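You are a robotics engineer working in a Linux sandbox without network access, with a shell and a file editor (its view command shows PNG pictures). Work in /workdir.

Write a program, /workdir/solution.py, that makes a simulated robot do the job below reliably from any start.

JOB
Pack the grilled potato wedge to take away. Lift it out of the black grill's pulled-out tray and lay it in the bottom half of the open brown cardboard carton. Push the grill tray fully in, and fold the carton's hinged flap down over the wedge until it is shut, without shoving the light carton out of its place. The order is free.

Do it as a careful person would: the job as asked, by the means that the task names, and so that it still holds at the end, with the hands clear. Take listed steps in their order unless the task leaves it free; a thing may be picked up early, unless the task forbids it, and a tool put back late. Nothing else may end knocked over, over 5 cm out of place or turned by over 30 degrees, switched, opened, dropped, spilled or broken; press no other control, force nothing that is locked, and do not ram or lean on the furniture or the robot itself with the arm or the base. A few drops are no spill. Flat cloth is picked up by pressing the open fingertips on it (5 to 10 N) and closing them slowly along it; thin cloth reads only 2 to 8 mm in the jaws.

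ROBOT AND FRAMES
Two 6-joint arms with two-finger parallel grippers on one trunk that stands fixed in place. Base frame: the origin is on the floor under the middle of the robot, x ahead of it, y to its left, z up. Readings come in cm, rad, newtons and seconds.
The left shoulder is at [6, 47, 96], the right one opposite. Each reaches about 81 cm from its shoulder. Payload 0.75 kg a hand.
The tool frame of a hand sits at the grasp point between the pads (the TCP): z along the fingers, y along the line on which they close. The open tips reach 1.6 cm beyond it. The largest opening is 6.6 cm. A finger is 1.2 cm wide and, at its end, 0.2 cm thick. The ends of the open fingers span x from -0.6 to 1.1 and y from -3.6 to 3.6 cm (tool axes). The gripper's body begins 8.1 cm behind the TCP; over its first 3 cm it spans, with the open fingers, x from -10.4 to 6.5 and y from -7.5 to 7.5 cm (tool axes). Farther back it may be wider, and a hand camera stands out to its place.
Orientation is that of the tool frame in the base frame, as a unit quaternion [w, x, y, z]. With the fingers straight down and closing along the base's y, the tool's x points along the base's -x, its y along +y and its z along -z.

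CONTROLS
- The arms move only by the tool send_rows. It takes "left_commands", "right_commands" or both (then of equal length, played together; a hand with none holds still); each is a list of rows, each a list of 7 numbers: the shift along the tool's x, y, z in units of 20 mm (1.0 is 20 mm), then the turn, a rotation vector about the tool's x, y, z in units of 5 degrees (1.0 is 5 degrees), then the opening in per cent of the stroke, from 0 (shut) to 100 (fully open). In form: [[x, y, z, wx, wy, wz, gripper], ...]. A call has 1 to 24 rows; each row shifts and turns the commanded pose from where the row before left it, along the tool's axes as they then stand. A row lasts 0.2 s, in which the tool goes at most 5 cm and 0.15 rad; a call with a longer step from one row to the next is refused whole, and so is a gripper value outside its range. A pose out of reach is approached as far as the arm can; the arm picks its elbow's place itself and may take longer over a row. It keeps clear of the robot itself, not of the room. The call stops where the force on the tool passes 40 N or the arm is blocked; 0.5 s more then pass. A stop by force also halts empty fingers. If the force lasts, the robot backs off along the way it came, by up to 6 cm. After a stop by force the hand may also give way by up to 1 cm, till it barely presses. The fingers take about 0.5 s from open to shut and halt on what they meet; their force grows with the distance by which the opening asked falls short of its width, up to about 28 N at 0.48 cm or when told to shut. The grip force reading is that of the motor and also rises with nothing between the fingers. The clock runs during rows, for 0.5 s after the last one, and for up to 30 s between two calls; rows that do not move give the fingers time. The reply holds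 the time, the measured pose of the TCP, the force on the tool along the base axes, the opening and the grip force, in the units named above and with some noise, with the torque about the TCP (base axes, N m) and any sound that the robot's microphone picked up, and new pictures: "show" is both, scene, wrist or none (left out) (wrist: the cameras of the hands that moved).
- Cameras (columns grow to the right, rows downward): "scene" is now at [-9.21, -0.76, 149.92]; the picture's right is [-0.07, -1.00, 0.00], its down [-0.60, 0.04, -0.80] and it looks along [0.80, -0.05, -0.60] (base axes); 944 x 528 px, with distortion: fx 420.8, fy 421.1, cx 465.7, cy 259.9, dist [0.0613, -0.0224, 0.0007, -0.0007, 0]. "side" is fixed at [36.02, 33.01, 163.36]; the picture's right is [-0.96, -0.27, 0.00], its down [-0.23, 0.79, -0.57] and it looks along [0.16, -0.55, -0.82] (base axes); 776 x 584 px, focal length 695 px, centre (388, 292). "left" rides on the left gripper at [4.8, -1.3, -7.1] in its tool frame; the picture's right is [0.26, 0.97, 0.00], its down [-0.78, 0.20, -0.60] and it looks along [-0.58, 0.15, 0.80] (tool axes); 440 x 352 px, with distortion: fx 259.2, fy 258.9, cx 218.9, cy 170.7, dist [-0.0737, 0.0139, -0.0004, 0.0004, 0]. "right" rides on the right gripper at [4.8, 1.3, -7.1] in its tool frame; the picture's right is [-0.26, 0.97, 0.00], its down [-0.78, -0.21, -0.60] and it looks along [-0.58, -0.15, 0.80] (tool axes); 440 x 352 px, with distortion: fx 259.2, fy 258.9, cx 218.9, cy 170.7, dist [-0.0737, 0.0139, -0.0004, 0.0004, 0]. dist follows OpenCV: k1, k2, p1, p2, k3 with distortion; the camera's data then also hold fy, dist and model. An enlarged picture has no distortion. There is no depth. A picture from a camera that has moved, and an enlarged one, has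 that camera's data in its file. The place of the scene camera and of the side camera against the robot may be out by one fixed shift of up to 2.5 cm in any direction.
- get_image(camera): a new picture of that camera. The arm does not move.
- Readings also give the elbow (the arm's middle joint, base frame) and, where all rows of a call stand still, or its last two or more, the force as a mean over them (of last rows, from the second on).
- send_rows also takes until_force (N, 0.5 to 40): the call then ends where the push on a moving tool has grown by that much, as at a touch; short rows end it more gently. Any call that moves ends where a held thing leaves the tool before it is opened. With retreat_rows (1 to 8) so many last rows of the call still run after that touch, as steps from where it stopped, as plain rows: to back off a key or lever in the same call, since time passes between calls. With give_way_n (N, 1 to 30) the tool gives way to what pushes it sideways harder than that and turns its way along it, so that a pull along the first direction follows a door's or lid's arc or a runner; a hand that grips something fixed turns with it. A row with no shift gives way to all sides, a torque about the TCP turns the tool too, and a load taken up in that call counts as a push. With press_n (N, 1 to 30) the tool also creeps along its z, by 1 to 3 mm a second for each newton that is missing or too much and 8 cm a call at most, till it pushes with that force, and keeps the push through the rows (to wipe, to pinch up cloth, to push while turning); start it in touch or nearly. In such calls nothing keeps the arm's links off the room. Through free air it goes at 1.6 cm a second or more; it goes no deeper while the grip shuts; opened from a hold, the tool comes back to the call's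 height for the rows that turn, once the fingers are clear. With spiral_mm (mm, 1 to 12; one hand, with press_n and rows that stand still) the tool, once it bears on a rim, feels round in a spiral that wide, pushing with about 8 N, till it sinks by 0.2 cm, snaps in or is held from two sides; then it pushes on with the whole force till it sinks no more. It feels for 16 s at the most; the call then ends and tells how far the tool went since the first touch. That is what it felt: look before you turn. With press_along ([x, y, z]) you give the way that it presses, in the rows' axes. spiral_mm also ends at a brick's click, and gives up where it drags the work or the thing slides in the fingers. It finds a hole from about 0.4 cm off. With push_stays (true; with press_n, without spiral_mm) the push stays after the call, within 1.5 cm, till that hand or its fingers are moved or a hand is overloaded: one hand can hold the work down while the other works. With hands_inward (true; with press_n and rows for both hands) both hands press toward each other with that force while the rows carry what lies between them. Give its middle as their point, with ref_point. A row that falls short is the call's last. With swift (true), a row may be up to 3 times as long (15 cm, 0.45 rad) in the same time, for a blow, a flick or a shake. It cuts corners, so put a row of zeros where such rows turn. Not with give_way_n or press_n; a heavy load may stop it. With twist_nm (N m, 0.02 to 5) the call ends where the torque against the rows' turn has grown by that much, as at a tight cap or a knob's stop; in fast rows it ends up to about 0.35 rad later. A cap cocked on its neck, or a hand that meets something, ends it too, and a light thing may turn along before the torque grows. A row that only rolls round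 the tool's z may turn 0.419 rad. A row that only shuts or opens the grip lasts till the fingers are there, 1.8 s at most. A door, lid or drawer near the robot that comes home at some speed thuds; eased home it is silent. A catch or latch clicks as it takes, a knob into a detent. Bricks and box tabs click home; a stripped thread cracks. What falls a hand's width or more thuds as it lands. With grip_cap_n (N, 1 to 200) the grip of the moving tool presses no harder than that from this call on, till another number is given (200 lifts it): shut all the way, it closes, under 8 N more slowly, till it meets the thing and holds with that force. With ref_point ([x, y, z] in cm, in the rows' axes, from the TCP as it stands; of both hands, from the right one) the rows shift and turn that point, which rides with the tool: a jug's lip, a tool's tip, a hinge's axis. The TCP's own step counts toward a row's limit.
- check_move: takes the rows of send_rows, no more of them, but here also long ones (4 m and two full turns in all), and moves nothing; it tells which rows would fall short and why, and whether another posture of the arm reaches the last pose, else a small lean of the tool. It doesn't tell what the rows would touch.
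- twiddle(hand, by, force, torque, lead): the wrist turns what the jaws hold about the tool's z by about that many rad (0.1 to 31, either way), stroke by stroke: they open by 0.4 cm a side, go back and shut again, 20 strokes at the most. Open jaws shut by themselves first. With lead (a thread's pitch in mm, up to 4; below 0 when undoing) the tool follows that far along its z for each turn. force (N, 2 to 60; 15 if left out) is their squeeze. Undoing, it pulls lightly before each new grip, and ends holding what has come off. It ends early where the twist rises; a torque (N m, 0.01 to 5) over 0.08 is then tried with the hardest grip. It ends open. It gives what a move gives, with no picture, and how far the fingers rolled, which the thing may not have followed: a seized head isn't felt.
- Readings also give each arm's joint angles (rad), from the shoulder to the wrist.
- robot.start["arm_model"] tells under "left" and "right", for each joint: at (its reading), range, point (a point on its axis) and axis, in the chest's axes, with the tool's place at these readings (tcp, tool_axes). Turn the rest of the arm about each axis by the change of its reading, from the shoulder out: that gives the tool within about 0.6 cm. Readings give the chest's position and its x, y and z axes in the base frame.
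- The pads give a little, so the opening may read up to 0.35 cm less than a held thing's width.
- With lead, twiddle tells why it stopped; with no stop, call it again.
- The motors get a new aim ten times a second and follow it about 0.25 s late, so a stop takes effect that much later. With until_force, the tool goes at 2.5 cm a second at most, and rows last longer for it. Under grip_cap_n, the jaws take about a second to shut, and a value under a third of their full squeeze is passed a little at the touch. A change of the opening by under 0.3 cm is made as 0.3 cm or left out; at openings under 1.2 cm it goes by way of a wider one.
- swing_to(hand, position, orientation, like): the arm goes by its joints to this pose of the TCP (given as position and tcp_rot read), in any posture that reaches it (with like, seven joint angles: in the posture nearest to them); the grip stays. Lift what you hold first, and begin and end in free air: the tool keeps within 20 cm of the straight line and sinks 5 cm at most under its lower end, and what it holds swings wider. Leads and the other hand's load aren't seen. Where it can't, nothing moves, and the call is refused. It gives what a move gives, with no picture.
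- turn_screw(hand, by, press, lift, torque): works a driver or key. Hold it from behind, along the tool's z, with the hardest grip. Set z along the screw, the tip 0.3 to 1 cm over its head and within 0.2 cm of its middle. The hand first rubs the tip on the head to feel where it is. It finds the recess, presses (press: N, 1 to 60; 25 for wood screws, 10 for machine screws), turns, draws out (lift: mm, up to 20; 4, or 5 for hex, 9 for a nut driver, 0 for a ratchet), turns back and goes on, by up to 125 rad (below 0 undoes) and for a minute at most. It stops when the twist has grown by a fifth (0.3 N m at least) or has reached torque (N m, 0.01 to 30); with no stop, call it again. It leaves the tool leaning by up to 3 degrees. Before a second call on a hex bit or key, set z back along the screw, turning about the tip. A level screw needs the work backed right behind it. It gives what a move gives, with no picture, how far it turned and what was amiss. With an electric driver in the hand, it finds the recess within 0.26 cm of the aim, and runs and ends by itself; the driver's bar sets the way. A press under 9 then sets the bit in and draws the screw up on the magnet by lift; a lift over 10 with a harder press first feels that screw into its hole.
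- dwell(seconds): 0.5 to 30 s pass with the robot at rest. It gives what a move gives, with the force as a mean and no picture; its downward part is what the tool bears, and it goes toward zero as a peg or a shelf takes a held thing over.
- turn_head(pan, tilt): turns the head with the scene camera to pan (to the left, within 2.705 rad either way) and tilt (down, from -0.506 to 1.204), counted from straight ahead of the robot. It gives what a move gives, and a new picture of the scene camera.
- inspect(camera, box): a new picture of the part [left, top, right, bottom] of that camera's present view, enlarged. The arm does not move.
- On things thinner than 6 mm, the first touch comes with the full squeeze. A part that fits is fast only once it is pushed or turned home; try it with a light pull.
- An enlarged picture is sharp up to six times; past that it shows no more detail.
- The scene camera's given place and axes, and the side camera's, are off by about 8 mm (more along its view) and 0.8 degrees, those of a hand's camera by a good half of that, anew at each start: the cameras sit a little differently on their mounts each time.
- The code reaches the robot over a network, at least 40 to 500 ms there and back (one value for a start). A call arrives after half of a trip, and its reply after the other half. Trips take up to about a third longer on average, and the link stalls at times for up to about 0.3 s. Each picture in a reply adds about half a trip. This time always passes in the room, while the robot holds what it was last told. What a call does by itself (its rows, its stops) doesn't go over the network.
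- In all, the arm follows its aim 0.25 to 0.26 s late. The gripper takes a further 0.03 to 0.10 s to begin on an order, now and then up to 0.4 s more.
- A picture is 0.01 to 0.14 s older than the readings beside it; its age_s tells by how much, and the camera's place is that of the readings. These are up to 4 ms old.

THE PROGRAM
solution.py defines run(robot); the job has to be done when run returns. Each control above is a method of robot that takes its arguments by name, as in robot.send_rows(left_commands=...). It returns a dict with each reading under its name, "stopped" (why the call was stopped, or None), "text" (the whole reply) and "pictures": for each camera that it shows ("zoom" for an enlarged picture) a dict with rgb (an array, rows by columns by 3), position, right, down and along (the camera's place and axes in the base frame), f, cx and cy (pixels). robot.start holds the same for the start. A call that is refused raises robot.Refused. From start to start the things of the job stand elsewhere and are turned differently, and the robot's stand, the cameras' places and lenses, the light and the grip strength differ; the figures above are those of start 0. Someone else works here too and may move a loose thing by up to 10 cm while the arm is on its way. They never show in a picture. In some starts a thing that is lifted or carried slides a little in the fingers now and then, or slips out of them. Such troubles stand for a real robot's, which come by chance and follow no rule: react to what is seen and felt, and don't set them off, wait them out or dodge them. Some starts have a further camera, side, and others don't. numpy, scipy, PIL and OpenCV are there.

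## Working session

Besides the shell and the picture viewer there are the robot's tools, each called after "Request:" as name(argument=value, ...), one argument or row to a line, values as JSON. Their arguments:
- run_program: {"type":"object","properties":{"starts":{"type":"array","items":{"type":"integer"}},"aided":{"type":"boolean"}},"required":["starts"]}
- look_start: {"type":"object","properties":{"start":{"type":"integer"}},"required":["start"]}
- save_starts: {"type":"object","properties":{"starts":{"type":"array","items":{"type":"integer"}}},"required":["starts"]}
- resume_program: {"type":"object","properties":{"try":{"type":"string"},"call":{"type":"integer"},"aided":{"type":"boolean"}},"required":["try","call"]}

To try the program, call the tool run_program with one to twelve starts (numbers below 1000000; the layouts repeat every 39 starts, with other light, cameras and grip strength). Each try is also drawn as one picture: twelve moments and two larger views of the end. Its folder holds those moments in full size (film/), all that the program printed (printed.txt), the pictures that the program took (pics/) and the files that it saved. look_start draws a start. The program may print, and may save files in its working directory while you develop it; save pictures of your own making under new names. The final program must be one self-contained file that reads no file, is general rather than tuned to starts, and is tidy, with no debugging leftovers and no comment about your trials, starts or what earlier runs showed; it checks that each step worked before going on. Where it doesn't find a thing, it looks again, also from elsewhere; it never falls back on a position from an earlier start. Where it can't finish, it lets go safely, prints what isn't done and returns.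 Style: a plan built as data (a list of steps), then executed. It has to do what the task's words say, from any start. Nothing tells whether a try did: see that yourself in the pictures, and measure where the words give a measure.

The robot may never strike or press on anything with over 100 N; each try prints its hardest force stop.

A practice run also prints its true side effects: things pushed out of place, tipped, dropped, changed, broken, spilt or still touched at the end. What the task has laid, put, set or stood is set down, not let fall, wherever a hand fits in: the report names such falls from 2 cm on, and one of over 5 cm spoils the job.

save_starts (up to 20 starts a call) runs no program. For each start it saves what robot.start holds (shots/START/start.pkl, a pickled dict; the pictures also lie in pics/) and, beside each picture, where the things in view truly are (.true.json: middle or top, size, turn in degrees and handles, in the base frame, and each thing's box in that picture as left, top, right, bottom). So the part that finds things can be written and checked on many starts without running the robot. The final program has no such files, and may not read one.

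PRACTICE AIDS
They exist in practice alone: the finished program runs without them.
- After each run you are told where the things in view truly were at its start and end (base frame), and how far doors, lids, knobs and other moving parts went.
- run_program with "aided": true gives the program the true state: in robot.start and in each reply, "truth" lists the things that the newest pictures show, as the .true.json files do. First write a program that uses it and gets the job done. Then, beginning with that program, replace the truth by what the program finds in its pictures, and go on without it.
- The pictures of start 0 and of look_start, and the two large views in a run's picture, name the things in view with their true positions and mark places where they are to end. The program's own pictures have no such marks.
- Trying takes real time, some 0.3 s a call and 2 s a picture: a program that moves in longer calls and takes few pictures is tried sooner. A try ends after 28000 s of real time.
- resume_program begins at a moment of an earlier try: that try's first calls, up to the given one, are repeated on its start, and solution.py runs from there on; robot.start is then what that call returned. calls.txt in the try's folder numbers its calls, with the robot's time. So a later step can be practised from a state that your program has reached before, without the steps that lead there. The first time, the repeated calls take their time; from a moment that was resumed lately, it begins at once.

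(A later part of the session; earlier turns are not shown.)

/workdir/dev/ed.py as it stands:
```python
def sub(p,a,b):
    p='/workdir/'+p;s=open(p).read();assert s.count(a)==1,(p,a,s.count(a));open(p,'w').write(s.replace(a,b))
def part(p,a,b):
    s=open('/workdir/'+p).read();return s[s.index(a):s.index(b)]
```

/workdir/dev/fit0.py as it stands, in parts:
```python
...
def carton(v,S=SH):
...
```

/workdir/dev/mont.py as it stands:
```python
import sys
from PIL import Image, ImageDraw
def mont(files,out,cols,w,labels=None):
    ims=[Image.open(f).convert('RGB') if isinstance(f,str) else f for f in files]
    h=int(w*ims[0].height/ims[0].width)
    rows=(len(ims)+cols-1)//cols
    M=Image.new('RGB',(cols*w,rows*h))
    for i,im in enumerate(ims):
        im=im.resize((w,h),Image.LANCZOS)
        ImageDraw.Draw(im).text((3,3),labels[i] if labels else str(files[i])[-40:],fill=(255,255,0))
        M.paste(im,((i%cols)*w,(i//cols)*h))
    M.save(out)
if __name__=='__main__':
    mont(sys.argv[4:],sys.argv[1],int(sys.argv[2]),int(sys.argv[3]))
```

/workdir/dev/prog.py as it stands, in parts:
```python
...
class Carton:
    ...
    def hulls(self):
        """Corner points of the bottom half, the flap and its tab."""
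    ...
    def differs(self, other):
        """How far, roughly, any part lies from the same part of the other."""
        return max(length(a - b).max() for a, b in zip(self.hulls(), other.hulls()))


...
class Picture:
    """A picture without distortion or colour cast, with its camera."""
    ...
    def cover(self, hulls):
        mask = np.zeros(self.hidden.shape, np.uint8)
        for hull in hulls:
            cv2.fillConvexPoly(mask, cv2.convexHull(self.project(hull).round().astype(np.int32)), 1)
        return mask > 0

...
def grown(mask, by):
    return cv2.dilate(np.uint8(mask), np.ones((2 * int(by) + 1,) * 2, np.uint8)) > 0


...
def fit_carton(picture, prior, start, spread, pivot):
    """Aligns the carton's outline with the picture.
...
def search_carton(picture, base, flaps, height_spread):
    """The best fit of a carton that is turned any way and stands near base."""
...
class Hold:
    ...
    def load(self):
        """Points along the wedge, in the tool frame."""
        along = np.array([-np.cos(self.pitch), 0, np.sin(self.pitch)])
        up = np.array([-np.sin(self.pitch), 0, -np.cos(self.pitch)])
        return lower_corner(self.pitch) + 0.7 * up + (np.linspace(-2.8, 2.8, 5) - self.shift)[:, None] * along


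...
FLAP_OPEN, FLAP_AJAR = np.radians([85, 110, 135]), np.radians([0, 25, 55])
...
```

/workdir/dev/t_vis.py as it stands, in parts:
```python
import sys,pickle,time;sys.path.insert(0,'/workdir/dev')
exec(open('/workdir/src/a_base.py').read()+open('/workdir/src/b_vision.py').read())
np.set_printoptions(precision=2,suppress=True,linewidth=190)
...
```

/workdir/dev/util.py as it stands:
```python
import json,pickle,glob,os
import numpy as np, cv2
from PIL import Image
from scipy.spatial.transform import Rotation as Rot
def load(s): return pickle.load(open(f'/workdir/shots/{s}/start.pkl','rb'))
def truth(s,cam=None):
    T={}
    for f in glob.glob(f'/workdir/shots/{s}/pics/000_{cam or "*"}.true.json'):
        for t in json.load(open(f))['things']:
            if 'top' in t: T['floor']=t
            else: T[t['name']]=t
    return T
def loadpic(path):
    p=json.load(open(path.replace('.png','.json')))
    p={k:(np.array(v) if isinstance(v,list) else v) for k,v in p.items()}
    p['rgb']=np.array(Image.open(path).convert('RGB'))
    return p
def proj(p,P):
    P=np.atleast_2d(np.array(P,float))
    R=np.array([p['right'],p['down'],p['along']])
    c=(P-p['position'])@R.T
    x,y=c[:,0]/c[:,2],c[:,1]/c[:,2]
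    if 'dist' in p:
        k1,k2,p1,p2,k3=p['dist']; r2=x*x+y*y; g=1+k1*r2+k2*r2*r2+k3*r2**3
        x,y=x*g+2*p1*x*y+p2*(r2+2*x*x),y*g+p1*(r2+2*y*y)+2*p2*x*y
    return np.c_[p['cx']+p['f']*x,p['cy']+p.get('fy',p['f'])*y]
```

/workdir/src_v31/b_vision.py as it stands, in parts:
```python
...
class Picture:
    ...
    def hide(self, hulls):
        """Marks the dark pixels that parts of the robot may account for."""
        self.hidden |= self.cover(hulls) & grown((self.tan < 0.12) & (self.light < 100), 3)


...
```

Request:
run_program(
  starts=[101,40,41,42,43,44,45,47,48,50,51,52],
)

```text
start 101: the program ran to its end; ended at 367 s after 278 calls; force stops 0; side effects: none; picture: runs/040_start101/film.png
truly, at the start (base frame, cm): potato wedge middle [44.0, -34.3, 82.7], turned 154.0 degrees; burger box top [40.3, 1.8, 80.2], turned 125.0 degrees; grill tray middle [40.2, -35.2, 82.2], slid to 17.0 (shut 0.0, open 19.0); burger box lid middle [31.1, -4.7, 89.0], turned to 110.2 degrees (shut 0.0, open 165.0); burger box middle [40.3, 1.8, 81.8], turned 125.0 degrees; party grill middle [61.5, -34.0, 84.6], turned -86.0 degrees; white cheese piece middle [38.0, 20.0, 81.5], turned -90.0 degrees; pail lid middle [65.8, 13.4, 95.9], turned -90.0 degrees; waffle iron lid middle [63.2, -3.5, 86.5], turned to -0.0 degrees (shut 0.0, open 84.0); olive tongs arm middle [64.7, 18.5, 88.8], turned to -0.0 degrees (shut 0.0, open 7.0); grill switch middle [66.9, -54.7, 84.5], turned to -26.0 degrees (shut -26.0, open 26.0); waffle iron middle [62.8, -3.5, 83.0], turned -90.0 degrees; olive tongs middle [66.6, 20.4, 90.7], turned -85.0 degrees; olives pail middle [66.0, 16.8, 87.5], turned -28.0 degrees
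truly, at the end (base frame, cm): potato wedge middle [39.6, 2.6, 81.0], turned 16.0 degrees; grill tray middle [57.2, -34.1, 82.2], slid to 0.0 (shut 0.0, open 19.0); burger box lid middle [40.6, 1.9, 86.2], turned to -0.0 degrees (shut 0.0, open 165.0); mince toast middle [43.0, 77.0, 97.8], turned -20.0 degrees; glass plate middle [43.0, 77.0, 96.7], turned -90.0 degrees; white cheese piece middle [38.0, 20.0, 81.5], turned -90.0 degrees; baking tray middle [53.5, 77.5, 96.2], turned 0.0 degrees; party grill middle [61.5, -34.0, 84.6], turned -86.0 degrees; grill switch middle [66.9, -54.7, 84.5], turned to -26.0 degrees (shut -26.0, open 26.0); roast peppers jar middle [62.2, 74.0, 136.6], turned -20.0 degrees
truly, parts that move: grill tray slides from 0 (shut) to 190 (open) mm: 170 at the start, -0 to 170 on the way, 0 at the end; burger box lid turns from 0 (shut) to 165 (open) degrees: 110.2 at the start, -0 to 110.7 on the way, -0 at the end; waffle iron lid turns from 0 (shut) to 84 (open) degrees: -0 at the start, -0 to -0 on the way, -0 at the end; olive tongs arm turns from 0 (shut) to 7 (open) degrees: -0 at the start, -0 to -0 on the way, -0 at the end; grill switch turns from -26 (shut) to 26 (open) degrees: -26 at the start, -26 to -26 on the way, -26 at the end
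lay the wedge in the carton: the right arm was stopped: stopped in row 11 (right hand): the held thing left the tool; the commanded pose is now the measured one
find the wedge and make room round it: its check failed
Done: the wedge is in the carton, the tray is in and the flap is shut.

start 40: the program ran to its end; ended at 249 s after 164 calls; force stops 0; side effects: none; picture: runs/040_start40/film.png
truly, at the start (base frame, cm): potato wedge middle [48.8, -32.1, 82.7], turned 112.0 degrees; burger box top [44.3, -1.5, 80.2], turned 87.0 degrees; grill tray middle [45.2, -35.2, 82.2], slid to 17.0 (shut 0.0, open 19.0); burger box lid middle [33.0, -0.9, 89.0], turned to 110.2 degrees (shut 0.0, open 165.0); mince toast middle [48.0, 77.0, 97.8], turned -20.0 degrees; glass plate middle [48.0, 77.0, 96.7], turned -90.0 degrees; white cheese piece middle [43.0, 20.0, 81.5], turned -90.0 degrees; baking tray middle [58.5, 77.5, 96.2], turned 0.0 degrees; pizza pan middle [16.0, 79.5, 96.3], turned -50.0 degrees; pail handle middle [37.4, 76.5, 75.2], turned to -0.0 degrees (shut 0.0, open 234.0); tongs middle [67.1, 77.9, 97.5], turned -20.0 degrees; pail lid middle [35.0, 83.0, 81.7], turned 80.0 degrees; food box middle [67.8, 78.5, 98.9], turned 0.0 degrees; olive tongs middle [71.6, 20.4, 90.7], turned -85.0 degrees; olive tongs arm middle [69.7, 18.5, 88.8], turned to -0.0 degrees (shut 0.0, open 7.0); tongs arm middle [69.1, 79.6, 97.4], turned to -0.0 degrees (shut 0.0, open 15.0)
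truly, at the end (base frame, cm): potato wedge middle [46.4, -2.5, 81.1], turned 92.0 degrees; burger box top [44.3, -1.4, 80.2], turned 87.0 degrees; grill tray middle [62.2, -34.0, 82.2], slid to 0.0 (shut 0.0, open 19.0); burger box lid middle [44.4, -1.4, 86.2], turned to -0.0 degrees (shut 0.0, open 165.0); mince toast middle [48.0, 77.0, 97.8], turned -20.0 degrees; glass plate middle [48.0, 77.0, 96.7], turned -90.0 degrees; white cheese piece middle [43.0, 20.0, 81.5], turned -90.0 degrees; pizza pan middle [16.0, 79.5, 96.3], turned -50.0 degrees
truly, parts that move: grill tray slides from 0 (shut) to 190 (open) mm: 170 at the start, -0 to 170 on the way, 0 at the end; burger box lid turns from 0 (shut) to 165 (open) degrees: 110.2 at the start, -0 to 111.2 on the way, -0 at the end; pail handle turns from 0 (shut) to 234 (open) degrees: -0 at the start, -0 to -0 on the way, -0 at the end; olive tongs arm turns from 0 (shut) to 7 (open) degrees: -0 at the start, -0 to -0 on the way, -0 at the end; tongs arm turns from 0 (shut) to 15 (open) degrees: -0 at the start, -0 to -0 on the way, -0 at the end; waffle iron lid turns from 0 (shut) to 84 (open) degrees: -0 at the start, -0 to -0 on the way, -0 at the end
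lay the wedge in the carton: the right arm was stopped: stopped in row 5 (right hand): the held thing left the tool; the commanded pose is now the measured one
Done: the wedge is in the carton, the tray is in and the flap is shut.

start 41: the program ran to its end; ended at 302 s after 180 calls; force stops 0; side effects: none; picture: runs/040_start41/film.png
truly, at the start (base frame, cm): potato wedge middle [41.9, -36.8, 82.7], turned -65.0 degrees; burger box top [41.5, 3.3, 80.2], turned 89.0 degrees; grill tray middle [40.2, -35.2, 82.2], slid to 17.0 (shut 0.0, open 19.0); burger box lid middle [30.2, 3.6, 89.0], turned to 110.2 degrees (shut 0.0, open 165.0); mince toast middle [43.0, 77.0, 97.8], turned -20.0 degrees; glass plate middle [43.0, 77.0, 96.7], turned -90.0 degrees; party grill middle [61.5, -34.0, 84.6], turned -86.0 degrees; baking tray middle [53.5, 77.5, 96.2], turned 0.0 degrees; white cheese piece middle [38.0, 20.0, 81.5], turned -90.0 degrees; tongs middle [62.2, 77.9, 97.5], turned -20.0 degrees; food box middle [62.8, 78.5, 98.9], turned 0.0 degrees; olive tongs middle [66.6, 20.4, 90.7], turned -85.0 degrees; tongs arm middle [64.2, 79.5, 97.4], turned to -0.0 degrees (shut 0.0, open 15.0); olive tongs arm middle [64.7, 18.5, 88.8], turned to -0.0 degrees (shut 0.0, open 7.0); burger box middle [41.5, 3.3, 81.8], turned 89.0 degrees; waffle iron lid middle [63.2, -3.5, 86.5], turned to -0.0 degrees (shut 0.0, open 84.0)
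truly, at the end (base frame, cm): potato wedge middle [41.9, 3.8, 81.1], turned -179.0 degrees; burger box top [41.7, 3.3, 80.2], turned 89.0 degrees; grill tray middle [57.2, -34.1, 82.2], slid to 0.0 (shut 0.0, open 19.0); burger box lid middle [41.8, 3.3, 86.2], turned to -0.0 degrees (shut 0.0, open 165.0); white cheese piece middle [38.0, 20.0, 81.5], turned -90.0 degrees; party grill middle [61.5, -34.0, 84.6], turned -86.0 degrees; baking tray middle [53.5, 77.5, 96.2], turned 0.0 degrees; grill switch middle [66.9, -54.7, 84.5], turned to -26.0 degrees (shut -26.0, open 26.0)
truly, parts that move: grill tray slides from 0 (shut) to 190 (open) mm: 170 at the start, -0 to 170 on the way, 0 at the end; burger box lid turns from 0 (shut) to 165 (open) degrees: 110.2 at the start, 0 to 110.3 on the way, -0 at the end; tongs arm turns from 0 (shut) to 15 (open) degrees: -0 at the start, -0 to -0 on the way, -0 at the end; olive tongs arm turns from 0 (shut) to 7 (open) degrees: -0 at the start, -0 to -0 on the way, -0 at the end; waffle iron lid turns from 0 (shut) to 84 (open) degrees: -0 at the start, -0 to -0 on the way, -0 at the end; pail handle turns from 0 (shut) to 234 (open) degrees: -0 at the start, -0 to -0 on the way, -0 at the end; grill switch turns from -26 (shut) to 26 (open) degrees: -26 at the start, -26 to -26 on the way, -26 at the end
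fold the flap shut: the carton is no longer where it was seen
Done: the wedge is in the carton, the tray is in and the flap is shut.

start 42: the program ran to its end; ended at 186 s after 129 calls; force stops 0; side effects: none; picture: runs/040_start42/film.png
truly, at the start (base frame, cm): potato wedge middle [35.9, -35.5, 82.7], turned 27.0 degrees; burger box top [31.7, 5.8, 80.2], turned 14.0 degrees; grill tray middle [35.2, -35.2, 82.2], slid to 17.0 (shut 0.0, open 19.0); burger box lid middle [29.1, 16.8, 89.0], turned to 110.2 degrees (shut 0.0, open 165.0); mince toast middle [38.0, 77.0, 97.8], turned -20.0 degrees; glass plate middle [38.0, 77.0, 96.7], turned -90.0 degrees; baking tray middle [48.5, 77.5, 96.2], turned 0.0 degrees; white cheese piece middle [33.0, 20.0, 81.5], turned -90.0 degrees; party grill middle [56.5, -34.0, 84.6], turned -86.0 degrees; tongs middle [57.2, 77.9, 97.5], turned -20.0 degrees
truly, at the end (base frame, cm): potato wedge middle [31.6, 6.3, 81.1], turned 164.0 degrees; burger box top [31.8, 5.8, 80.2], turned 14.0 degrees; grill tray middle [52.2, -34.1, 82.2], slid to 0.0 (shut 0.0, open 19.0); burger box lid middle [31.8, 5.7, 86.2], turned to -0.0 degrees (shut 0.0, open 165.0); mince toast middle [38.0, 77.0, 97.8], turned -20.0 degrees; glass plate middle [38.0, 77.0, 96.7], turned -90.0 degrees; baking tray middle [48.5, 77.5, 96.2], turned 0.0 degrees; party grill middle [56.5, -34.0, 84.6], turned -86.0 degrees; white cheese piece middle [33.0, 20.0, 81.5], turned -90.0 degrees; olive tongs middle [61.6, 20.4, 90.7], turned -85.0 degrees; tongs middle [57.2, 77.9, 97.5], turned -20.0 degrees
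truly, parts that move: grill tray slides from 0 (shut) to 190 (open) mm: 170 at the start, -0 to 170 on the way, 0 at the end; burger box lid turns from 0 (shut) to 165 (open) degrees: 110.2 at the start, -0 to 110.6 on the way, -0 at the end; olive tongs arm turns from 0 (shut) to 7 (open) degrees: -0 at the start, -0 to -0 on the way, -0 at the end; waffle iron lid turns from 0 (shut) to 84 (open) degrees: -0 at the start, -0 to -0 on the way, -0 at the end
Done: the wedge is in the carton, the tray is in and the flap is shut.

start 43: the program ran to its end; ended at 192 s after 129 calls; force stops 0; side effects: none; picture: runs/040_start43/film.png
truly, at the start (base frame, cm): potato wedge middle [39.0, -41.0, 82.7], turned -26.0 degrees; burger box top [36.3, -3.4, 80.2], turned 122.0 degrees; grill tray middle [35.2, -40.2, 82.2], slid to 17.0 (shut 0.0, open 19.0); burger box lid middle [26.8, -9.4, 89.0], turned to 110.2 degrees (shut 0.0, open 165.0); mince toast middle [38.0, 72.0, 97.8], turned -20.0 degrees; glass plate middle [38.0, 72.0, 96.7], turned -90.0 degrees; baking tray middle [48.5, 72.5, 96.2], turned 0.0 degrees; tongs middle [57.1, 72.9, 97.5], turned -20.0 degrees; party grill middle [56.5, -39.0, 84.6], turned -86.0 degrees; food box middle [57.8, 73.5, 98.9], turned 0.0 degrees; tongs arm middle [59.1, 74.6, 97.4], turned to -0.0 degrees (shut 0.0, open 15.0)
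truly, at the end (base frame, cm): potato wedge middle [37.1, -4.2, 81.1], turned -15.0 degrees; burger box top [36.8, -3.0, 80.2], turned 122.0 degrees; grill tray middle [52.2, -39.0, 82.2], slid to 0.0 (shut 0.0, open 19.0); burger box lid middle [36.8, -3.0, 86.2], turned to -0.0 degrees (shut 0.0, open 165.0); baking tray middle [48.5, 72.5, 96.2], turned 0.0 degrees; roast peppers jar middle [57.2, 69.0, 136.6], turned -20.0 degrees; party grill middle [56.5, -39.0, 84.6], turned -86.0 degrees; tongs middle [57.1, 72.9, 97.5], turned -20.0 degrees; food box middle [57.8, 73.5, 98.9], turned 0.0 degrees; tongs arm middle [59.1, 74.6, 97.4], turned to -0.0 degrees (shut 0.0, open 15.0)
truly, parts that move: grill tray slides from 0 (shut) to 190 (open) mm: 170 at the start, -0 to 170 on the way, 0 at the end; burger box lid turns from 0 (shut) to 165 (open) degrees: 110.2 at the start, -0 to 110.8 on the way, -0 at the end; tongs arm turns from 0 (shut) to 15 (open) degrees: -0 at the start, -0 to -0 on the way, -0 at the end; grill switch turns from -26 (shut) to 26 (open) degrees: -26 at the start, -26 to -26 on the way, -26 at the end; waffle iron lid turns from 0 (shut) to 84 (open) degrees: -0 at the start, -0 to -0 on the way, -0 at the end; olive tongs arm turns from 0 (shut) to 7 (open) degrees: -0 at the start, -0 to -0 on the way, -0 at the end
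Done: the wedge is in the carton, the tray is in and the flap is shut.

start 44: the program ran to its end; ended at 203 s after 126 calls; force stops 0; side effects: none; picture: runs/040_start44/film.png
truly, at the start (base frame, cm): potato wedge middle [43.3, -39.1, 82.7], turned 0.0 degrees; burger box top [33.9, -6.5, 80.2], turned 24.0 degrees; grill tray middle [40.2, -35.2, 82.2], slid to 17.0 (shut 0.0, open 19.0); burger box lid middle [29.3, 3.8, 89.0], turned to 110.2 degrees (shut 0.0, open 165.0); mince toast middle [43.0, 77.0, 97.8], turned -20.0 degrees; glass plate middle [43.0, 77.0, 96.7], turned -90.0 degrees; party grill middle [61.5, -34.0, 84.6], turned -86.0 degrees; baking tray middle [53.5, 77.5, 96.2], turned 0.0 degrees; white cheese piece middle [38.0, 20.0, 81.5], turned -90.0 degrees
truly, at the end (base frame, cm): potato wedge middle [34.6, -7.8, 81.1], turned -60.0 degrees; burger box top [34.6, -6.7, 80.2], turned 24.0 degrees; grill tray middle [57.2, -34.1, 82.2], slid to 0.0 (shut 0.0, open 19.0); burger box lid middle [34.6, -6.8, 86.2], turned to -0.0 degrees (shut 0.0, open 165.0); mince toast middle [43.0, 77.0, 97.8], turned -20.0 degrees; glass plate middle [43.0, 77.0, 96.7], turned -90.0 degrees; white cheese piece middle [38.0, 20.0, 81.5], turned -90.0 degrees; baking tray middle [53.5, 77.5, 96.2], turned 0.0 degrees
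truly, parts that move: grill tray slides from 0 (shut) to 190 (open) mm: 170 at the start, -0 to 170 on the way, 0 at the end; burger box lid turns from 0 (shut) to 165 (open) degrees: 110.2 at the start, -0 to 110.7 on the way, -0 at the end; waffle iron lid turns from 0 (shut) to 84 (open) degrees: -0 at the start, -0 to -0 on the way, -0 at the end; olive tongs arm turns from 0 (shut) to 7 (open) degrees: -0 at the start, -0 to -0 on the way, -0 at the end
Done: the wedge is in the carton, the tray is in and the flap is shut.

start 45: the program ran to its end; ended at 200 s after 132 calls; force stops 0; side effects: none; picture: runs/040_start45/film.png
truly, at the start (base frame, cm): potato wedge middle [38.4, -37.9, 82.7], turned -61.0 degrees; burger box top [34.0, -3.9, 80.2], turned -179.0 degrees; grill tray middle [40.2, -35.2, 82.2], slid to 17.0 (shut 0.0, open 19.0); burger box lid middle [34.2, -15.2, 89.0], turned to 110.2 degrees (shut 0.0, open 165.0); mince toast middle [43.0, 77.0, 97.8], turned -20.0 degrees; glass plate middle [43.0, 77.0, 96.7], turned -90.0 degrees; party grill middle [61.5, -34.0, 84.6], turned -86.0 degrees; baking tray middle [53.5, 77.5, 96.2], turned 0.0 degrees; tongs middle [62.2, 77.9, 97.5], turned -20.0 degrees; white cheese piece middle [38.0, 20.0, 81.5], turned -90.0 degrees; food box middle [62.8, 78.5, 98.9], turned 0.0 degrees; olive tongs middle [66.6, 20.4, 90.7], turned -85.0 degrees; tongs arm middle [64.2, 79.5, 97.4], turned to -0.0 degrees (shut 0.0, open 15.0); olive tongs arm middle [64.7, 18.5, 88.8], turned to -0.0 degrees (shut 0.0, open 7.0)
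truly, at the end (base frame, cm): potato wedge middle [34.6, -4.1, 81.1], turned -31.0 degrees; burger box top [34.3, -3.3, 80.2], turned -179.0 degrees; grill tray middle [57.2, -34.1, 82.2], slid to 0.0 (shut 0.0, open 19.0); burger box lid middle [34.3, -3.3, 86.2], turned to -0.0 degrees (shut 0.0, open 165.0); white cheese piece middle [38.0, 20.0, 81.5], turned -90.0 degrees; capers jar middle [54.8, 77.0, 136.4], turned 10.0 degrees; baking tray middle [53.5, 77.5, 96.2], turned 0.0 degrees; party grill middle [61.5, -34.0, 84.6], turned -86.0 degrees; grill switch middle [66.9, -54.7, 84.5], turned to -26.0 degrees (shut -26.0, open 26.0)
truly, parts that move: grill tray slides from 0 (shut) to 190 (open) mm: 170 at the start, -0 to 170.1 on the way, 0 at the end; burger box lid turns from 0 (shut) to 165 (open) degrees: 110.2 at the start, -0 to 111.6 on the way, -0 at the end; tongs arm turns from 0 (shut) to 15 (open) degrees: -0 at the start, -0 to -0 on the way, -0 at the end; olive tongs arm turns from 0 (shut) to 7 (open) degrees: -0 at the start, -0 to -0 on the way, -0 at the end; grill switch turns from -26 (shut) to 26 (open) degrees: -26 at the start, -26 to -26 on the way, -26 at the end; waffle iron lid turns from 0 (shut) to 84 (open) degrees: -0 at the start, -0 to -0 on the way, -0 at the end
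Done: the wedge is in the carton, the tray is in and the flap is shut.

start 47: the program ran to its end; ended at 264 s after 188 calls; force stops 0; side effects: none; picture: runs/040_start47/film.png
truly, at the start (base frame, cm): potato wedge middle [44.5, -28.0, 82.7], turned -23.0 degrees; burger box top [36.1, -2.8, 80.2], turned -6.0 degrees; grill tray middle [40.2, -35.2, 82.2], slid to 17.0 (shut 0.0, open 19.0); burger box lid middle [37.3, 8.4, 89.0], turned to 110.2 degrees (shut 0.0, open 165.0); burger box middle [36.1, -2.8, 81.8], turned -6.0 degrees; white cheese piece middle [38.0, 20.0, 81.5], turned -90.0 degrees; pail lid middle [65.8, 13.4, 95.9], turned -90.0 degrees; party grill middle [61.5, -34.0, 84.6], turned -86.0 degrees; waffle iron lid middle [63.2, -3.5, 86.5], turned to -0.0 degrees (shut 0.0, open 84.0); olive tongs arm middle [64.7, 18.5, 88.8], turned to -0.0 degrees (shut 0.0, open 7.0); waffle iron middle [62.8, -3.5, 83.0], turned -90.0 degrees; olives pail middle [66.0, 16.8, 87.5], turned -28.0 degrees; grill switch middle [67.0, -54.7, 84.5], turned to -26.0 degrees (shut -26.0, open 26.0); olive tongs middle [66.6, 20.4, 90.7], turned -85.0 degrees
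truly, at the end (base frame, cm): potato wedge middle [36.2, -3.3, 81.1], turned -31.0 degrees; burger box top [36.2, -3.1, 80.2], turned -6.0 degrees; grill tray middle [57.2, -34.0, 82.2], slid to 0.0 (shut 0.0, open 19.0); burger box lid middle [36.2, -3.1, 86.2], turned to -0.0 degrees (shut 0.0, open 165.0); mince toast middle [43.0, 77.0, 97.8], turned -20.0 degrees; glass plate middle [43.0, 77.0, 96.7], turned -90.0 degrees; white cheese piece middle [38.0, 20.0, 81.5], turned -90.0 degrees; baking tray middle [53.5, 77.5, 96.2], turned 0.0 degrees
truly, parts that move: grill tray slides from 0 (shut) to 190 (open) mm: 170 at the start, -0 to 170 on the way, 0 at the end; burger box lid turns from 0 (shut) to 165 (open) degrees: 110.2 at the start, -0 to 110.4 on the way, -0 at the end; waffle iron lid turns from 0 (shut) to 84 (open) degrees: -0 at the start, -0 to -0 on the way, -0 at the end; olive tongs arm turns from 0 (shut) to 7 (open) degrees: -0 at the start, -0 to -0 on the way, -0 at the end; grill switch turns from -26 (shut) to 26 (open) degrees: -26 at the start, -26 to -26 on the way, -26 at the end
lift the wedge out: the right arm was stopped: stopped in row 7 (right hand): the held thing left the tool; the commanded pose is now the measured one
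Done: the wedge is in the carton, the tray is in and the flap is shut.

start 48: the program ran to its end; ended at 228 s after 161 calls; force stops 0; side effects: none; picture: runs/040_start48/film.png
truly, at the start (base frame, cm): potato wedge middle [43.3, -26.5, 82.7], turned 167.0 degrees; burger box top [35.4, 6.9, 80.2], turned 146.0 degrees; grill tray middle [35.2, -35.2, 82.2], slid to 17.0 (shut 0.0, open 19.0); burger box lid middle [29.0, -2.4, 89.0], turned to 110.2 degrees (shut 0.0, open 165.0); burger box middle [35.4, 6.9, 81.8], turned 146.0 degrees; white cheese piece middle [33.0, 20.0, 81.5], turned -90.0 degrees; party grill middle [56.5, -34.0, 84.6], turned -86.0 degrees; pail lid middle [60.8, 13.4, 95.9], turned -90.0 degrees; waffle iron lid middle [58.2, -3.5, 86.5], turned to -0.0 degrees (shut 0.0, open 84.0); olive tongs arm middle [59.7, 18.5, 88.8], turned to -0.0 degrees (shut 0.0, open 7.0); waffle iron middle [57.8, -3.5, 83.0], turned -90.0 degrees; olive tongs middle [61.6, 20.4, 90.7], turned -85.0 degrees; olives pail middle [61.0, 16.8, 87.5], turned -28.0 degrees
truly, at the end (base frame, cm): potato wedge middle [35.2, 8.5, 81.1], turned -175.0 degrees; burger box top [35.6, 7.1, 80.2], turned 145.0 degrees; grill tray middle [52.2, -34.0, 82.2], slid to 0.0 (shut 0.0, open 19.0); burger box lid middle [35.6, 7.2, 86.2], turned to -0.0 degrees (shut 0.0, open 165.0); baking tray middle [48.5, 77.5, 96.2], turned 0.0 degrees; party grill middle [56.5, -34.0, 84.6], turned -86.0 degrees; white cheese piece middle [33.0, 20.0, 81.5], turned -90.0 degrees; olive tongs middle [61.6, 20.4, 90.7], turned -85.0 degrees; tongs middle [57.1, 77.9, 97.5], turned -20.0 degrees
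truly, parts that move: grill tray slides from 0 (shut) to 190 (open) mm: 170 at the start, -0 to 170.4 on the way, 0 at the end; burger box lid turns from 0 (shut) to 165 (open) degrees: 110.2 at the start, -0 to 110.6 on the way, -0 at the end; waffle iron lid turns from 0 (shut) to 84 (open) degrees: -0 at the start, -0 to -0 on the way, -0 at the end; olive tongs arm turns from 0 (shut) to 7 (open) degrees: -0 at the start, -0 to -0 on the way, -0 at the end
Done: the wedge is in the carton, the tray is in and the flap is shut.

start 50: the program ran to its end; ended at 200 s after 134 calls; force stops 0; side effects: none; picture: runs/040_start50/film.png
truly, at the start (base frame, cm): potato wedge middle [37.5, -22.9, 82.7], turned -127.0 degrees; burger box top [40.1, 4.3, 80.2], turned 161.0 degrees; grill tray middle [40.2, -35.2, 82.2], slid to 17.0 (shut 0.0, open 19.0); burger box lid middle [36.4, -6.4, 89.0], turned to 110.2 degrees (shut 0.0, open 165.0); burger box middle [40.1, 4.3, 81.8], turned 161.0 degrees; white cheese piece middle [38.0, 20.0, 81.5], turned -90.0 degrees; party grill middle [61.5, -34.0, 84.6], turned -86.0 degrees; pail lid middle [65.8, 13.4, 95.9], turned -90.0 degrees; waffle iron lid middle [63.2, -3.5, 86.5], turned to -0.0 degrees (shut 0.0, open 84.0); olive tongs arm middle [64.7, 18.5, 88.8], turned to -0.0 degrees (shut 0.0, open 7.0); waffle iron middle [62.8, -3.5, 83.0], turned -90.0 degrees; olive tongs middle [66.6, 20.4, 90.7], turned -85.0 degrees; olives pail middle [66.0, 16.8, 87.5], turned -28.0 degrees
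truly, at the end (base frame, cm): potato wedge middle [40.4, 6.0, 81.1], turned -164.0 degrees; burger box top [40.2, 4.4, 80.2], turned 161.0 degrees; grill tray middle [57.2, -34.1, 82.2], slid to 0.0 (shut 0.0, open 19.0); burger box lid middle [40.2, 4.4, 86.2], turned to -0.0 degrees (shut 0.0, open 165.0); glass plate middle [43.0, 77.0, 96.7], turned -90.0 degrees; white cheese piece middle [38.0, 20.0, 81.5], turned -90.0 degrees; baking tray middle [53.5, 77.5, 96.2], turned 0.0 degrees; roast peppers jar middle [62.2, 74.0, 136.6], turned -20.0 degrees
truly, parts that move: grill tray slides from 0 (shut) to 190 (open) mm: 170 at the start, -0 to 170 on the way, 0 at the end; burger box lid turns from 0 (shut) to 165 (open) degrees: 110.2 at the start, 0 to 110.9 on the way, -0 at the end; waffle iron lid turns from 0 (shut) to 84 (open) degrees: -0 at the start, -0 to -0 on the way, -0 at the end; olive tongs arm turns from 0 (shut) to 7 (open) degrees: -0 at the start, -0 to -0 on the way, -0 at the end
Done: the wedge is in the carton, the tray is in and the flap is shut.

start 51: the program ran to its end; ended at 370 s after 259 calls; force stops 0; side effects: none; picture: runs/040_start51/film.png
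truly, at the start (base frame, cm): potato wedge middle [40.0, -30.6, 82.7], turned 57.0 degrees; burger box top [30.4, 3.8, 80.2], turned -97.0 degrees; grill tray middle [35.2, -35.2, 82.2], slid to 17.0 (shut 0.0, open 19.0); burger box lid middle [41.6, 2.4, 89.0], turned to 110.2 degrees (shut 0.0, open 165.0); mince toast middle [38.0, 77.0, 97.8], turned -20.0 degrees; glass plate middle [38.0, 77.0, 96.7], turned -90.0 degrees; party grill middle [56.5, -34.0, 84.6], turned -86.0 degrees; baking tray middle [48.5, 77.5, 96.2], turned 0.0 degrees; white cheese piece middle [33.0, 20.0, 81.5], turned -90.0 degrees; tongs middle [57.2, 77.9, 97.5], turned -20.0 degrees
truly, at the end (base frame, cm): potato wedge middle [31.1, 3.8, 81.1], turned 76.0 degrees; burger box top [30.4, 4.0, 80.2], turned -97.0 degrees; grill tray middle [52.2, -34.1, 82.2], slid to 0.0 (shut 0.0, open 19.0); burger box lid middle [30.3, 4.0, 86.2], turned to -0.0 degrees (shut 0.0, open 165.0); mince toast middle [38.0, 77.0, 97.8], turned -20.0 degrees; glass plate middle [38.0, 77.0, 96.7], turned -90.0 degrees; baking tray middle [48.5, 77.5, 96.2], turned 0.0 degrees; white cheese piece middle [33.0, 20.0, 81.5], turned -90.0 degrees; party grill middle [56.5, -34.0, 84.6], turned -86.0 degrees; olive tongs middle [61.6, 20.4, 90.7], turned -85.0 degrees; tongs middle [57.2, 77.9, 97.5], turned -20.0 degrees; olive tongs arm middle [59.7, 18.5, 88.8], turned to -0.0 degrees (shut 0.0, open 7.0); pail lid middle [60.8, 13.4, 95.9], turned -90.0 degrees
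truly, parts that move: grill tray slides from 0 (shut) to 190 (open) mm: 170 at the start, -0 to 170 on the way, 0 at the end; burger box lid turns from 0 (shut) to 165 (open) degrees: 110.2 at the start, -0 to 110.6 on the way, -0 at the end; grill switch turns from -26 (shut) to 26 (open) degrees: -26 at the start, -26 to -26 on the way, -26 at the end; olive tongs arm turns from 0 (shut) to 7 (open) degrees: -0 at the start, -0 to -0 on the way, -0 at the end; waffle iron lid turns from 0 (shut) to 84 (open) degrees: -0 at the start, -0 to -0 on the way, -0 at the end
lift the wedge out: the right arm was stopped: stopped in row 6 (right hand): the held thing left the tool; the commanded pose is now the measured one
lift the wedge out: the right arm was stopped: stopped in row 7 (right hand): the held thing left the tool; the commanded pose is now the measured one
lay the wedge in the carton: the right arm was stopped: stopped in row 3 (right hand): the held thing left the tool; the commanded pose is now the measured one
Done: the wedge is in the carton, the tray is in and the flap is shut.

start 52: the program ran to its end; ended at 195 s after 129 calls; force stops 0; side effects: none; picture: runs/040_start52/film.png
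truly, at the start (base frame, cm): potato wedge middle [34.5, -42.0, 82.7], turned 54.0 degrees; burger box top [31.9, -10.7, 80.2], turned -40.0 degrees; grill tray middle [35.2, -40.2, 82.2], slid to 17.0 (shut 0.0, open 19.0); burger box lid middle [39.2, -2.1, 89.0], turned to 110.2 degrees (shut 0.0, open 165.0); mince toast middle [38.0, 72.0, 97.8], turned -20.0 degrees; glass plate middle [38.0, 72.0, 96.7], turned -90.0 degrees; baking tray middle [48.5, 72.5, 96.2], turned 0.0 degrees; tongs middle [57.1, 72.9, 97.5], turned -20.0 degrees; pail lid middle [35.5, 74.5, 131.3], turned -90.0 degrees; food box middle [57.8, 73.5, 98.9], turned 0.0 degrees; party grill middle [56.5, -39.0, 84.6], turned -86.0 degrees; tongs arm middle [59.1, 74.6, 97.4], turned to -0.0 degrees (shut 0.0, open 15.0); pail middle [35.5, 74.5, 138.7], turned -70.0 degrees; burger box middle [31.9, -10.7, 81.8], turned -40.0 degrees; olive tongs middle [61.6, 15.4, 90.7], turned -85.0 degrees; white cheese piece middle [33.0, 15.0, 81.5], turned -90.0 degrees
truly, at the end (base frame, cm): potato wedge middle [32.1, -10.3, 81.1], turned 104.0 degrees; burger box top [31.9, -10.7, 80.2], turned -41.0 degrees; grill tray middle [52.2, -39.0, 82.2], slid to 0.0 (shut 0.0, open 19.0); burger box lid middle [31.9, -10.7, 86.2], turned to -0.0 degrees (shut 0.0, open 165.0); mince toast middle [38.0, 72.0, 97.8], turned -20.0 degrees; pail lid middle [35.5, 74.5, 131.3], turned -90.0 degrees; glass plate middle [38.0, 72.0, 96.7], turned -90.0 degrees; pail middle [35.5, 74.5, 138.7], turned -70.0 degrees; baking tray middle [48.5, 72.5, 96.2], turned 0.0 degrees; party grill middle [56.5, -39.0, 84.6], turned -86.0 degrees; tongs middle [57.1, 72.9, 97.5], turned -20.0 degrees; food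 box middle [57.8, 73.5, 98.9], turned 0.0 degrees; tongs arm middle [59.1, 74.6, 97.4], turned to -0.0 degrees (shut 0.0, open 15.0)
truly, parts that move: grill tray slides from 0 (shut) to 190 (open) mm: 170 at the start, -0 to 170 on the way, 0 at the end; burger box lid turns from 0 (shut) to 165 (open) degrees: 110.2 at the start, -0 to 110.9 on the way, -0 at the end; tongs arm turns from 0 (shut) to 15 (open) degrees: -0 at the start, -0 to -0 on the way, -0 at the end; olive tongs arm turns from 0 (shut) to 7 (open) degrees: -0 at the start, -0 to -0 on the way, -0 at the end; grill switch turns from -26 (shut) to 26 (open) degrees: -26 at the start, -26 to -26 on the way, -26 at the end; waffle iron lid turns from 0 (shut) to 84 (open) degrees: -0 at the start, -0 to -0 on the way, -0 at the end
Done: the wedge is in the carton, the tray is in and the flap is shut.
```

```bash
cd /workdir && ls runs/040_start41 runs/040_start41/pics | head -80 && cat runs/040_start41/calls.txt | cut -c1-140 | grep -v send_rows
```

```text
runs/040_start41:
calls.txt
film
film.png
pics
printed.txt
solution.py

runs/040_start41/pics:
000_left.json
000_left.png
000_right.json
000_right.png
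000_scene.json
000_scene.png
000_side.json
000_side.png
003_right.json
003_right.png
007_left.json
007_left.png
009_scene.json
009_scene.png
010_zoom.json
010_zoom.png
011_scene.json
011_scene.png
012_zoom.json
012_zoom.png
020_zoom.json
020_zoom.png
021_right.json
021_right.png
022_zoom.json
022_zoom.png
023_right.json
023_right.png
025_zoom.json
025_zoom.png
026_zoom.json
026_zoom.png
032_right.json
032_right.png
038_right.json
038_right.png
042_right.json
042_right.png
063_right.json
063_right.png
064_zoom.json
064_zoom.png
065_zoom.json
065_zoom.png
069_right.json
069_right.png
075_right.json
075_right.png
079_right.json
079_right.png
097_zoom.json
097_zoom.png
101_zoom.json
101_zoom.png
119_zoom.json
119_zoom.png
124_right.json
124_right.png
158_scene.json
158_scene.png
159_zoom.json
159_zoom.png
160_zoom.json
160_zoom.png
167_zoom.json
167_zoom.png
168_zoom.json
168_zoom.png
169_scene.json
169_scene.png
170_zoom.json
7 12.7 s turn_head
8 13.3 s inspect
9 16.3 s turn_head
10 17.4 s inspect
16 28.4 s inspect
18 30.8 s inspect
20 32.9 s inspect
21 33.5 s inspect
52 79.7 s inspect
53 80.3 s inspect
79 119.5 s inspect
82 126.4 s inspect
97 145.5 s inspect
131 204.2 s turn_head
132 205.2 s inspect
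133 205.9 s inspect
139 223.1 s inspect
140 223.9 s inspect
141 225.7 s turn_head
142 226.3 s inspect
149 243.4 s turn_head
150 244.1 s inspect
158 264.5 s inspect
178 299.0 s inspect
179 301.1 s turn_head
180 301.9 s inspect
```

View /workdir/runs/040_start41/film.png

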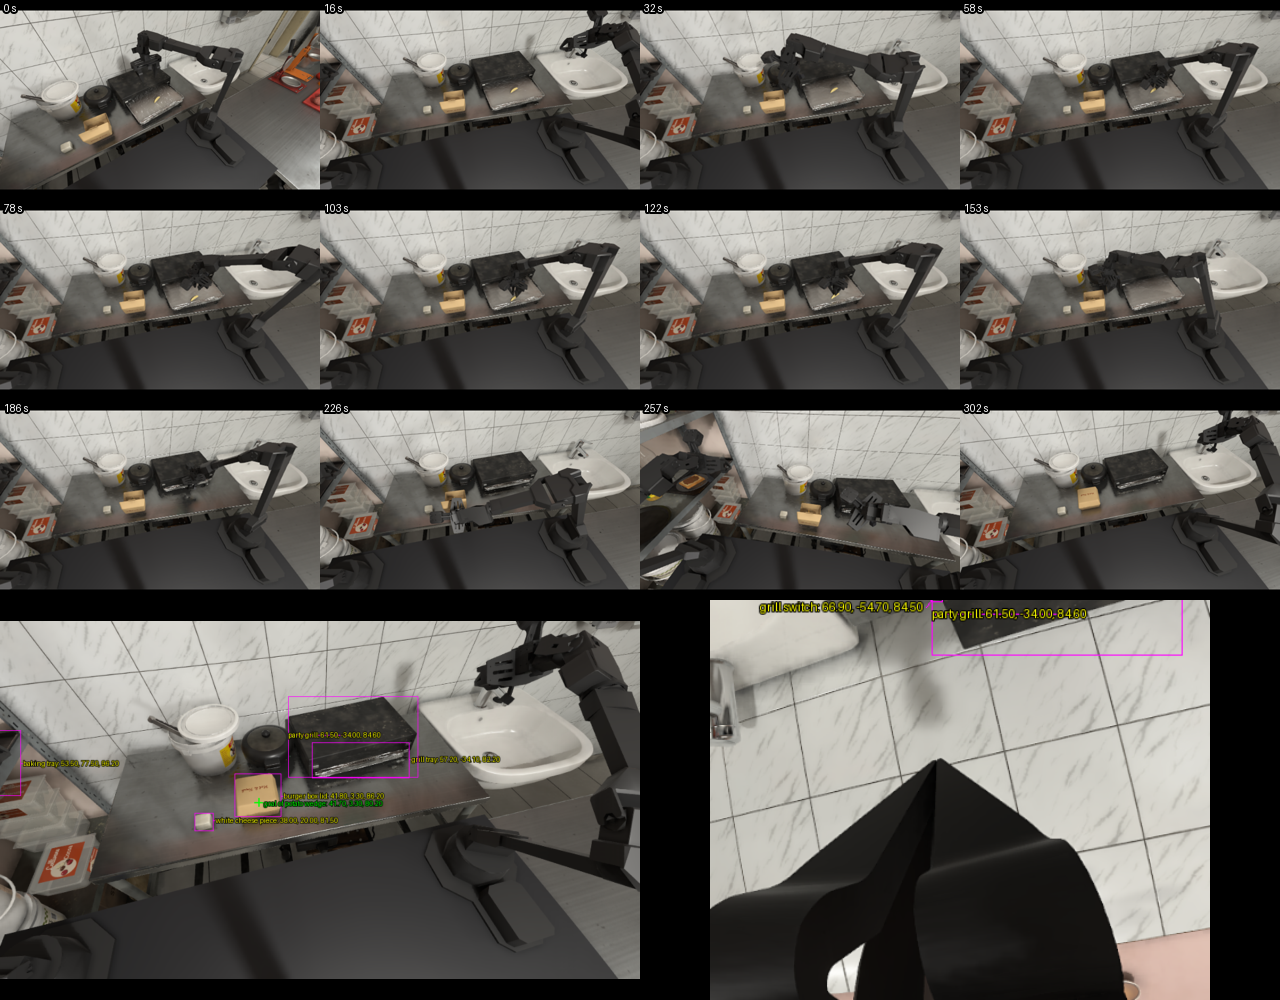

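```bash
cd /workdir && ls runs/040_start41/pics/*zoom.png | tail -9 && python3 dev/mont.py /tmp/m41.png 3 420 $(ls runs/040_start41/pics/*zoom.png | tail -9 | head -7)
```

```text
runs/040_start41/pics/159_zoom.png
runs/040_start41/pics/160_zoom.png
runs/040_start41/pics/167_zoom.png
runs/040_start41/pics/168_zoom.png
runs/040_start41/pics/170_zoom.png
runs/040_start41/pics/179_zoom.png
runs/040_start41/pics/188_zoom.png
runs/040_start41/pics/210_zoom.png
runs/040_start41/pics/212_zoom.png
```

View /tmp/m41.png

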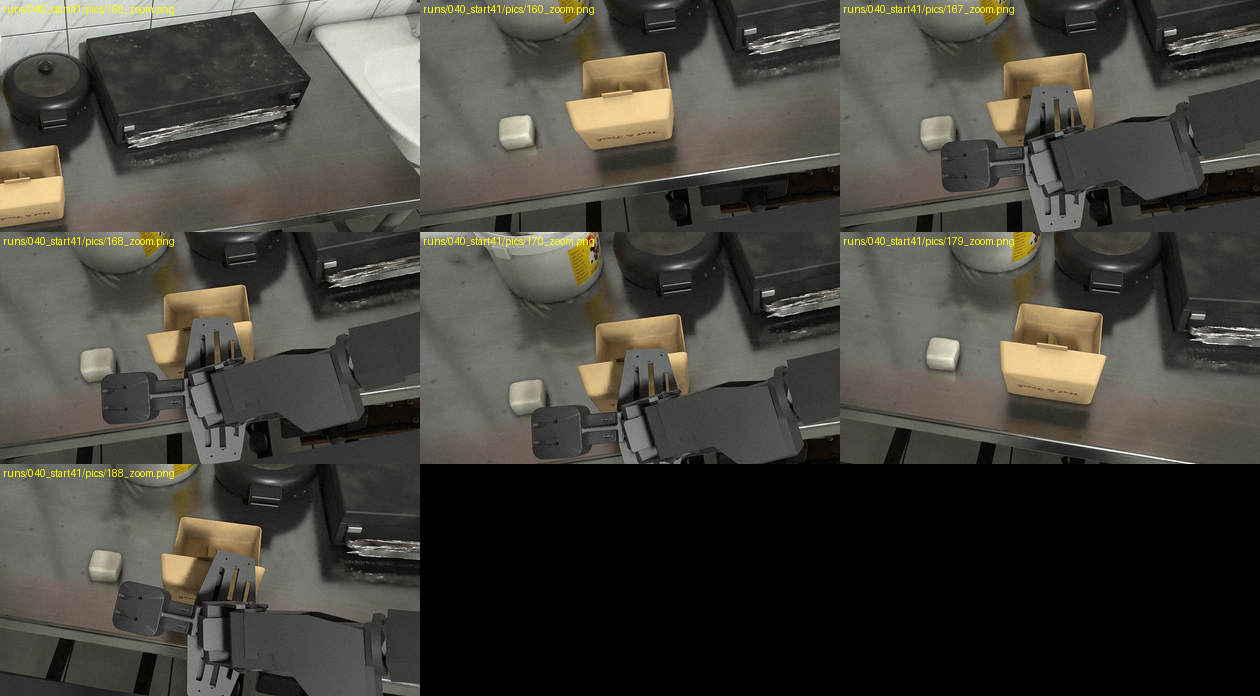

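```bash
cd /workdir && cat dev/world.py | head -60 && cat runs/040_start41/pics/167_zoom.json && sed -n 132,142p runs/040_start41/calls.txt | cut -c1-200
```

```text
"""offline jobs built from the truth of saved starts"""
import sys;sys.path.insert(0,'/workdir/dev')
from util import *
import prog
from prog import *
np.set_printoptions(precision=2,suppress=True,linewidth=200)
class Fake:
    def __init__(s,start):s.start=start
def world(s):
    T=truth(s);job=Job(Fake(load(s)));job.table=80.0
    job.carton=Carton(np.array(T['floor']['top'])-0.2*Z,np.radians(T['floor']['yaw']-90),np.radians(110.2))
    g=np.array(T['party grill']['centre']) if 'party grill' in T else np.array(T['grill tray']['centre'])+[21.3,1.2,0];job.grill=Grill(np.r_[g[:2]+[-12.4,-0.87],80],np.radians(4),17.0)
    w=T.get('potato wedge')
    wedge=w and Wedge(np.r_[w['centre'][:2],82.0],np.radians(w['yaw']),6.8)
    return job,wedge
if __name__=='__main__':
    for s in range(20):
        job,w=world(s);c=job.carton
        print(s,c.base[:2],round(np.degrees(wrap(c.yaw))),'flap mid',(c.hinge+c.flap_axes@[6.7,0,1.7])[:2],'grill',job.grill.front[:2],'wedge',w and (job.grill.local(w.foot)[:2],round(np.degrees(w.yaw))))
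{"position": [-11.05, -1.83, 147.3], "right": [-0.1868, -0.9824, 0.0], "down": [-0.765, 0.1454, -0.6274], "along": [0.6164, -0.1172, -0.7787], "f": 1213.5, "cx": 674.7, "cy": 201.7, "age_s": 0.044}132 205.2 s inspect
133 205.9 s inspect
134 212.1 s send_rows
135 215.2 s send_rows
136 218.1 s send_rows
137 221.0 s send_rows
138 222.7 s send_rows
139 223.1 s inspect
140 223.9 s inspect
141 225.7 s turn_head
142 226.3 s inspect
```

```bash
cd /workdir && python3 dev/build.py final >/dev/null; cat dev/build.py; cat > /tmp/t41.py <<'E'
import sys;sys.path.insert(0,'/workdir/dev')
import json,glob
from PIL import Image
import numpy as np
from prog import *
def pic(p):
    d=json.load(open(p+'.json'));d['rgb']=np.array(Image.open(p+'.png').convert('RGB'));return Picture(d)
r='/workdir/runs/040_start41/pics/'
p=pic(r+'160_zoom')
f=search_carton(p,np.array([41.5,3.3,80]),FLAP_OPEN,1.0)
print(f.carton,f.matched,f.overlap)
for n in ('167','168','170','188'):
    p=pic(r+n+'_zoom')
    m=p.cover(f.carton.hulls())&(p.tan<0.12)
    print(n,m.sum(),p.cover(f.carton.hulls()).sum(),np.percentile(p.light[m],[10,50,75,90,99]))
    for thr in (100,130,300):
        p.hidden=grown((p.tan<0.12)&(p.light<thr),3)&grown(m,8)
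        g=fit_carton(p,f.carton,np.zeros(8),[1,1,.1,.1,1e-4]+[1e-4]*3,p.origin)
        print('  ',thr,round(g.overlap,3),round(g.matched,2),round(g.carton.differs(f.carton),2))
E
python3 /tmp/t41.py
```

```text
import sys
parts=['a_base.py','b_vision.py','c_arm.py','d_plan.py','e_job.py']
src=''.join(open('/workdir/src/'+f).read() for f in parts)
import os
if os.path.exists('/workdir/src/f_run.py'):src+=open('/workdir/src/f_run.py').read()
open('/workdir/dev/prog.py','w').write(src)
if len(sys.argv)>1 and sys.argv[1]=='final':open('/workdir/solution.py','w').write(src)
elif len(sys.argv)>1:open('/workdir/solution.py','w').write(open('/workdir/dev/'+sys.argv[1]).read())
Carton(base=array([42.28452772,  2.39456569, 79.90671666]), yaw=np.float64(-0.022850136839237593), flap=np.float64(1.9318286611521958)) 0.9378238341968912 0.9330419095198446
167 14959 41655 [ 27.92733459  80.31866455 107.67205048 110.44090271 120.57134277]
   100 0.787 0.57 0.06
   130 0.934 0.45 0.04
   300 0.934 0.45 0.04
168 14836 41655 [ 27.70661354  80.55280304 107.97612572 110.62023926 119.61456299]
   100 0.788 0.58 0.06
   130 0.934 0.46 0.03
   300 0.934 0.46 0.03
170 15591 44630 [ 27.53115463  81.79833984 108.0046463  110.63881683 119.75691223]
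   100 0.792 0.58 0.04
   130 0.936 0.47 0.03
   300 0.936 0.47 0.03
188 15412 41632 [ 26.3368269   77.36920166 104.47491455 107.55267792 118.05398308]
   100 0.836 0.57 0.31
   130 0.942 0.46 0.34
   300 0.942 0.46 0.34
```

```bash
cd /workdir && cp -r src src_v32 && python3 - <<'E'
import sys;sys.path.insert(0,'dev')
from ed import sub
sub('src/b_vision.py','''        """Marks the dark pixels that parts of the robot may account for."""
        self.hidden |= self.cover(hulls) & grown((self.tan < 0.12) & (self.light < 100), 3)''','''        """Marks the grey pixels that parts of the robot may account for."""
        self.hidden |= self.cover(hulls) & grown(self.tan < 0.12, 3)''')
E
python3 dev/build.py final && grep -n "hidden" solution.py && python3 -c "import solution"
```

```text
277:        self.hidden = np.zeros(rgb.shape[:2], bool)
294:        mask = np.zeros(self.hidden.shape, np.uint8)
301:        self.hidden |= self.cover(hulls) & grown(self.tan < 0.12, 3)
373:    visible = sample(np.float32(picture.hidden), lines[:, 6:-6], 1) < 0.5
430:    tan, visible = picture.tan > TAN, grown(model, np.clip(1.5 * picture.scale(carton.base), 1, 60)) & ~picture.hidden
437:    evidence = np.float32(np.where(picture.tan > TAN, 1, np.where(picture.hidden, 0, -1)))
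548:    clear = sample(np.float32(picture.hidden | (picture.tan > TAN)), pixels, 1).reshape(strip.shape) < 0.5
1245:        size = np.array(self.scene.hidden.shape[::-1])
1258:        swing = 1e-4 if (flap & picture.hidden).sum() > 0.03 * flap.sum() else 0.2
```

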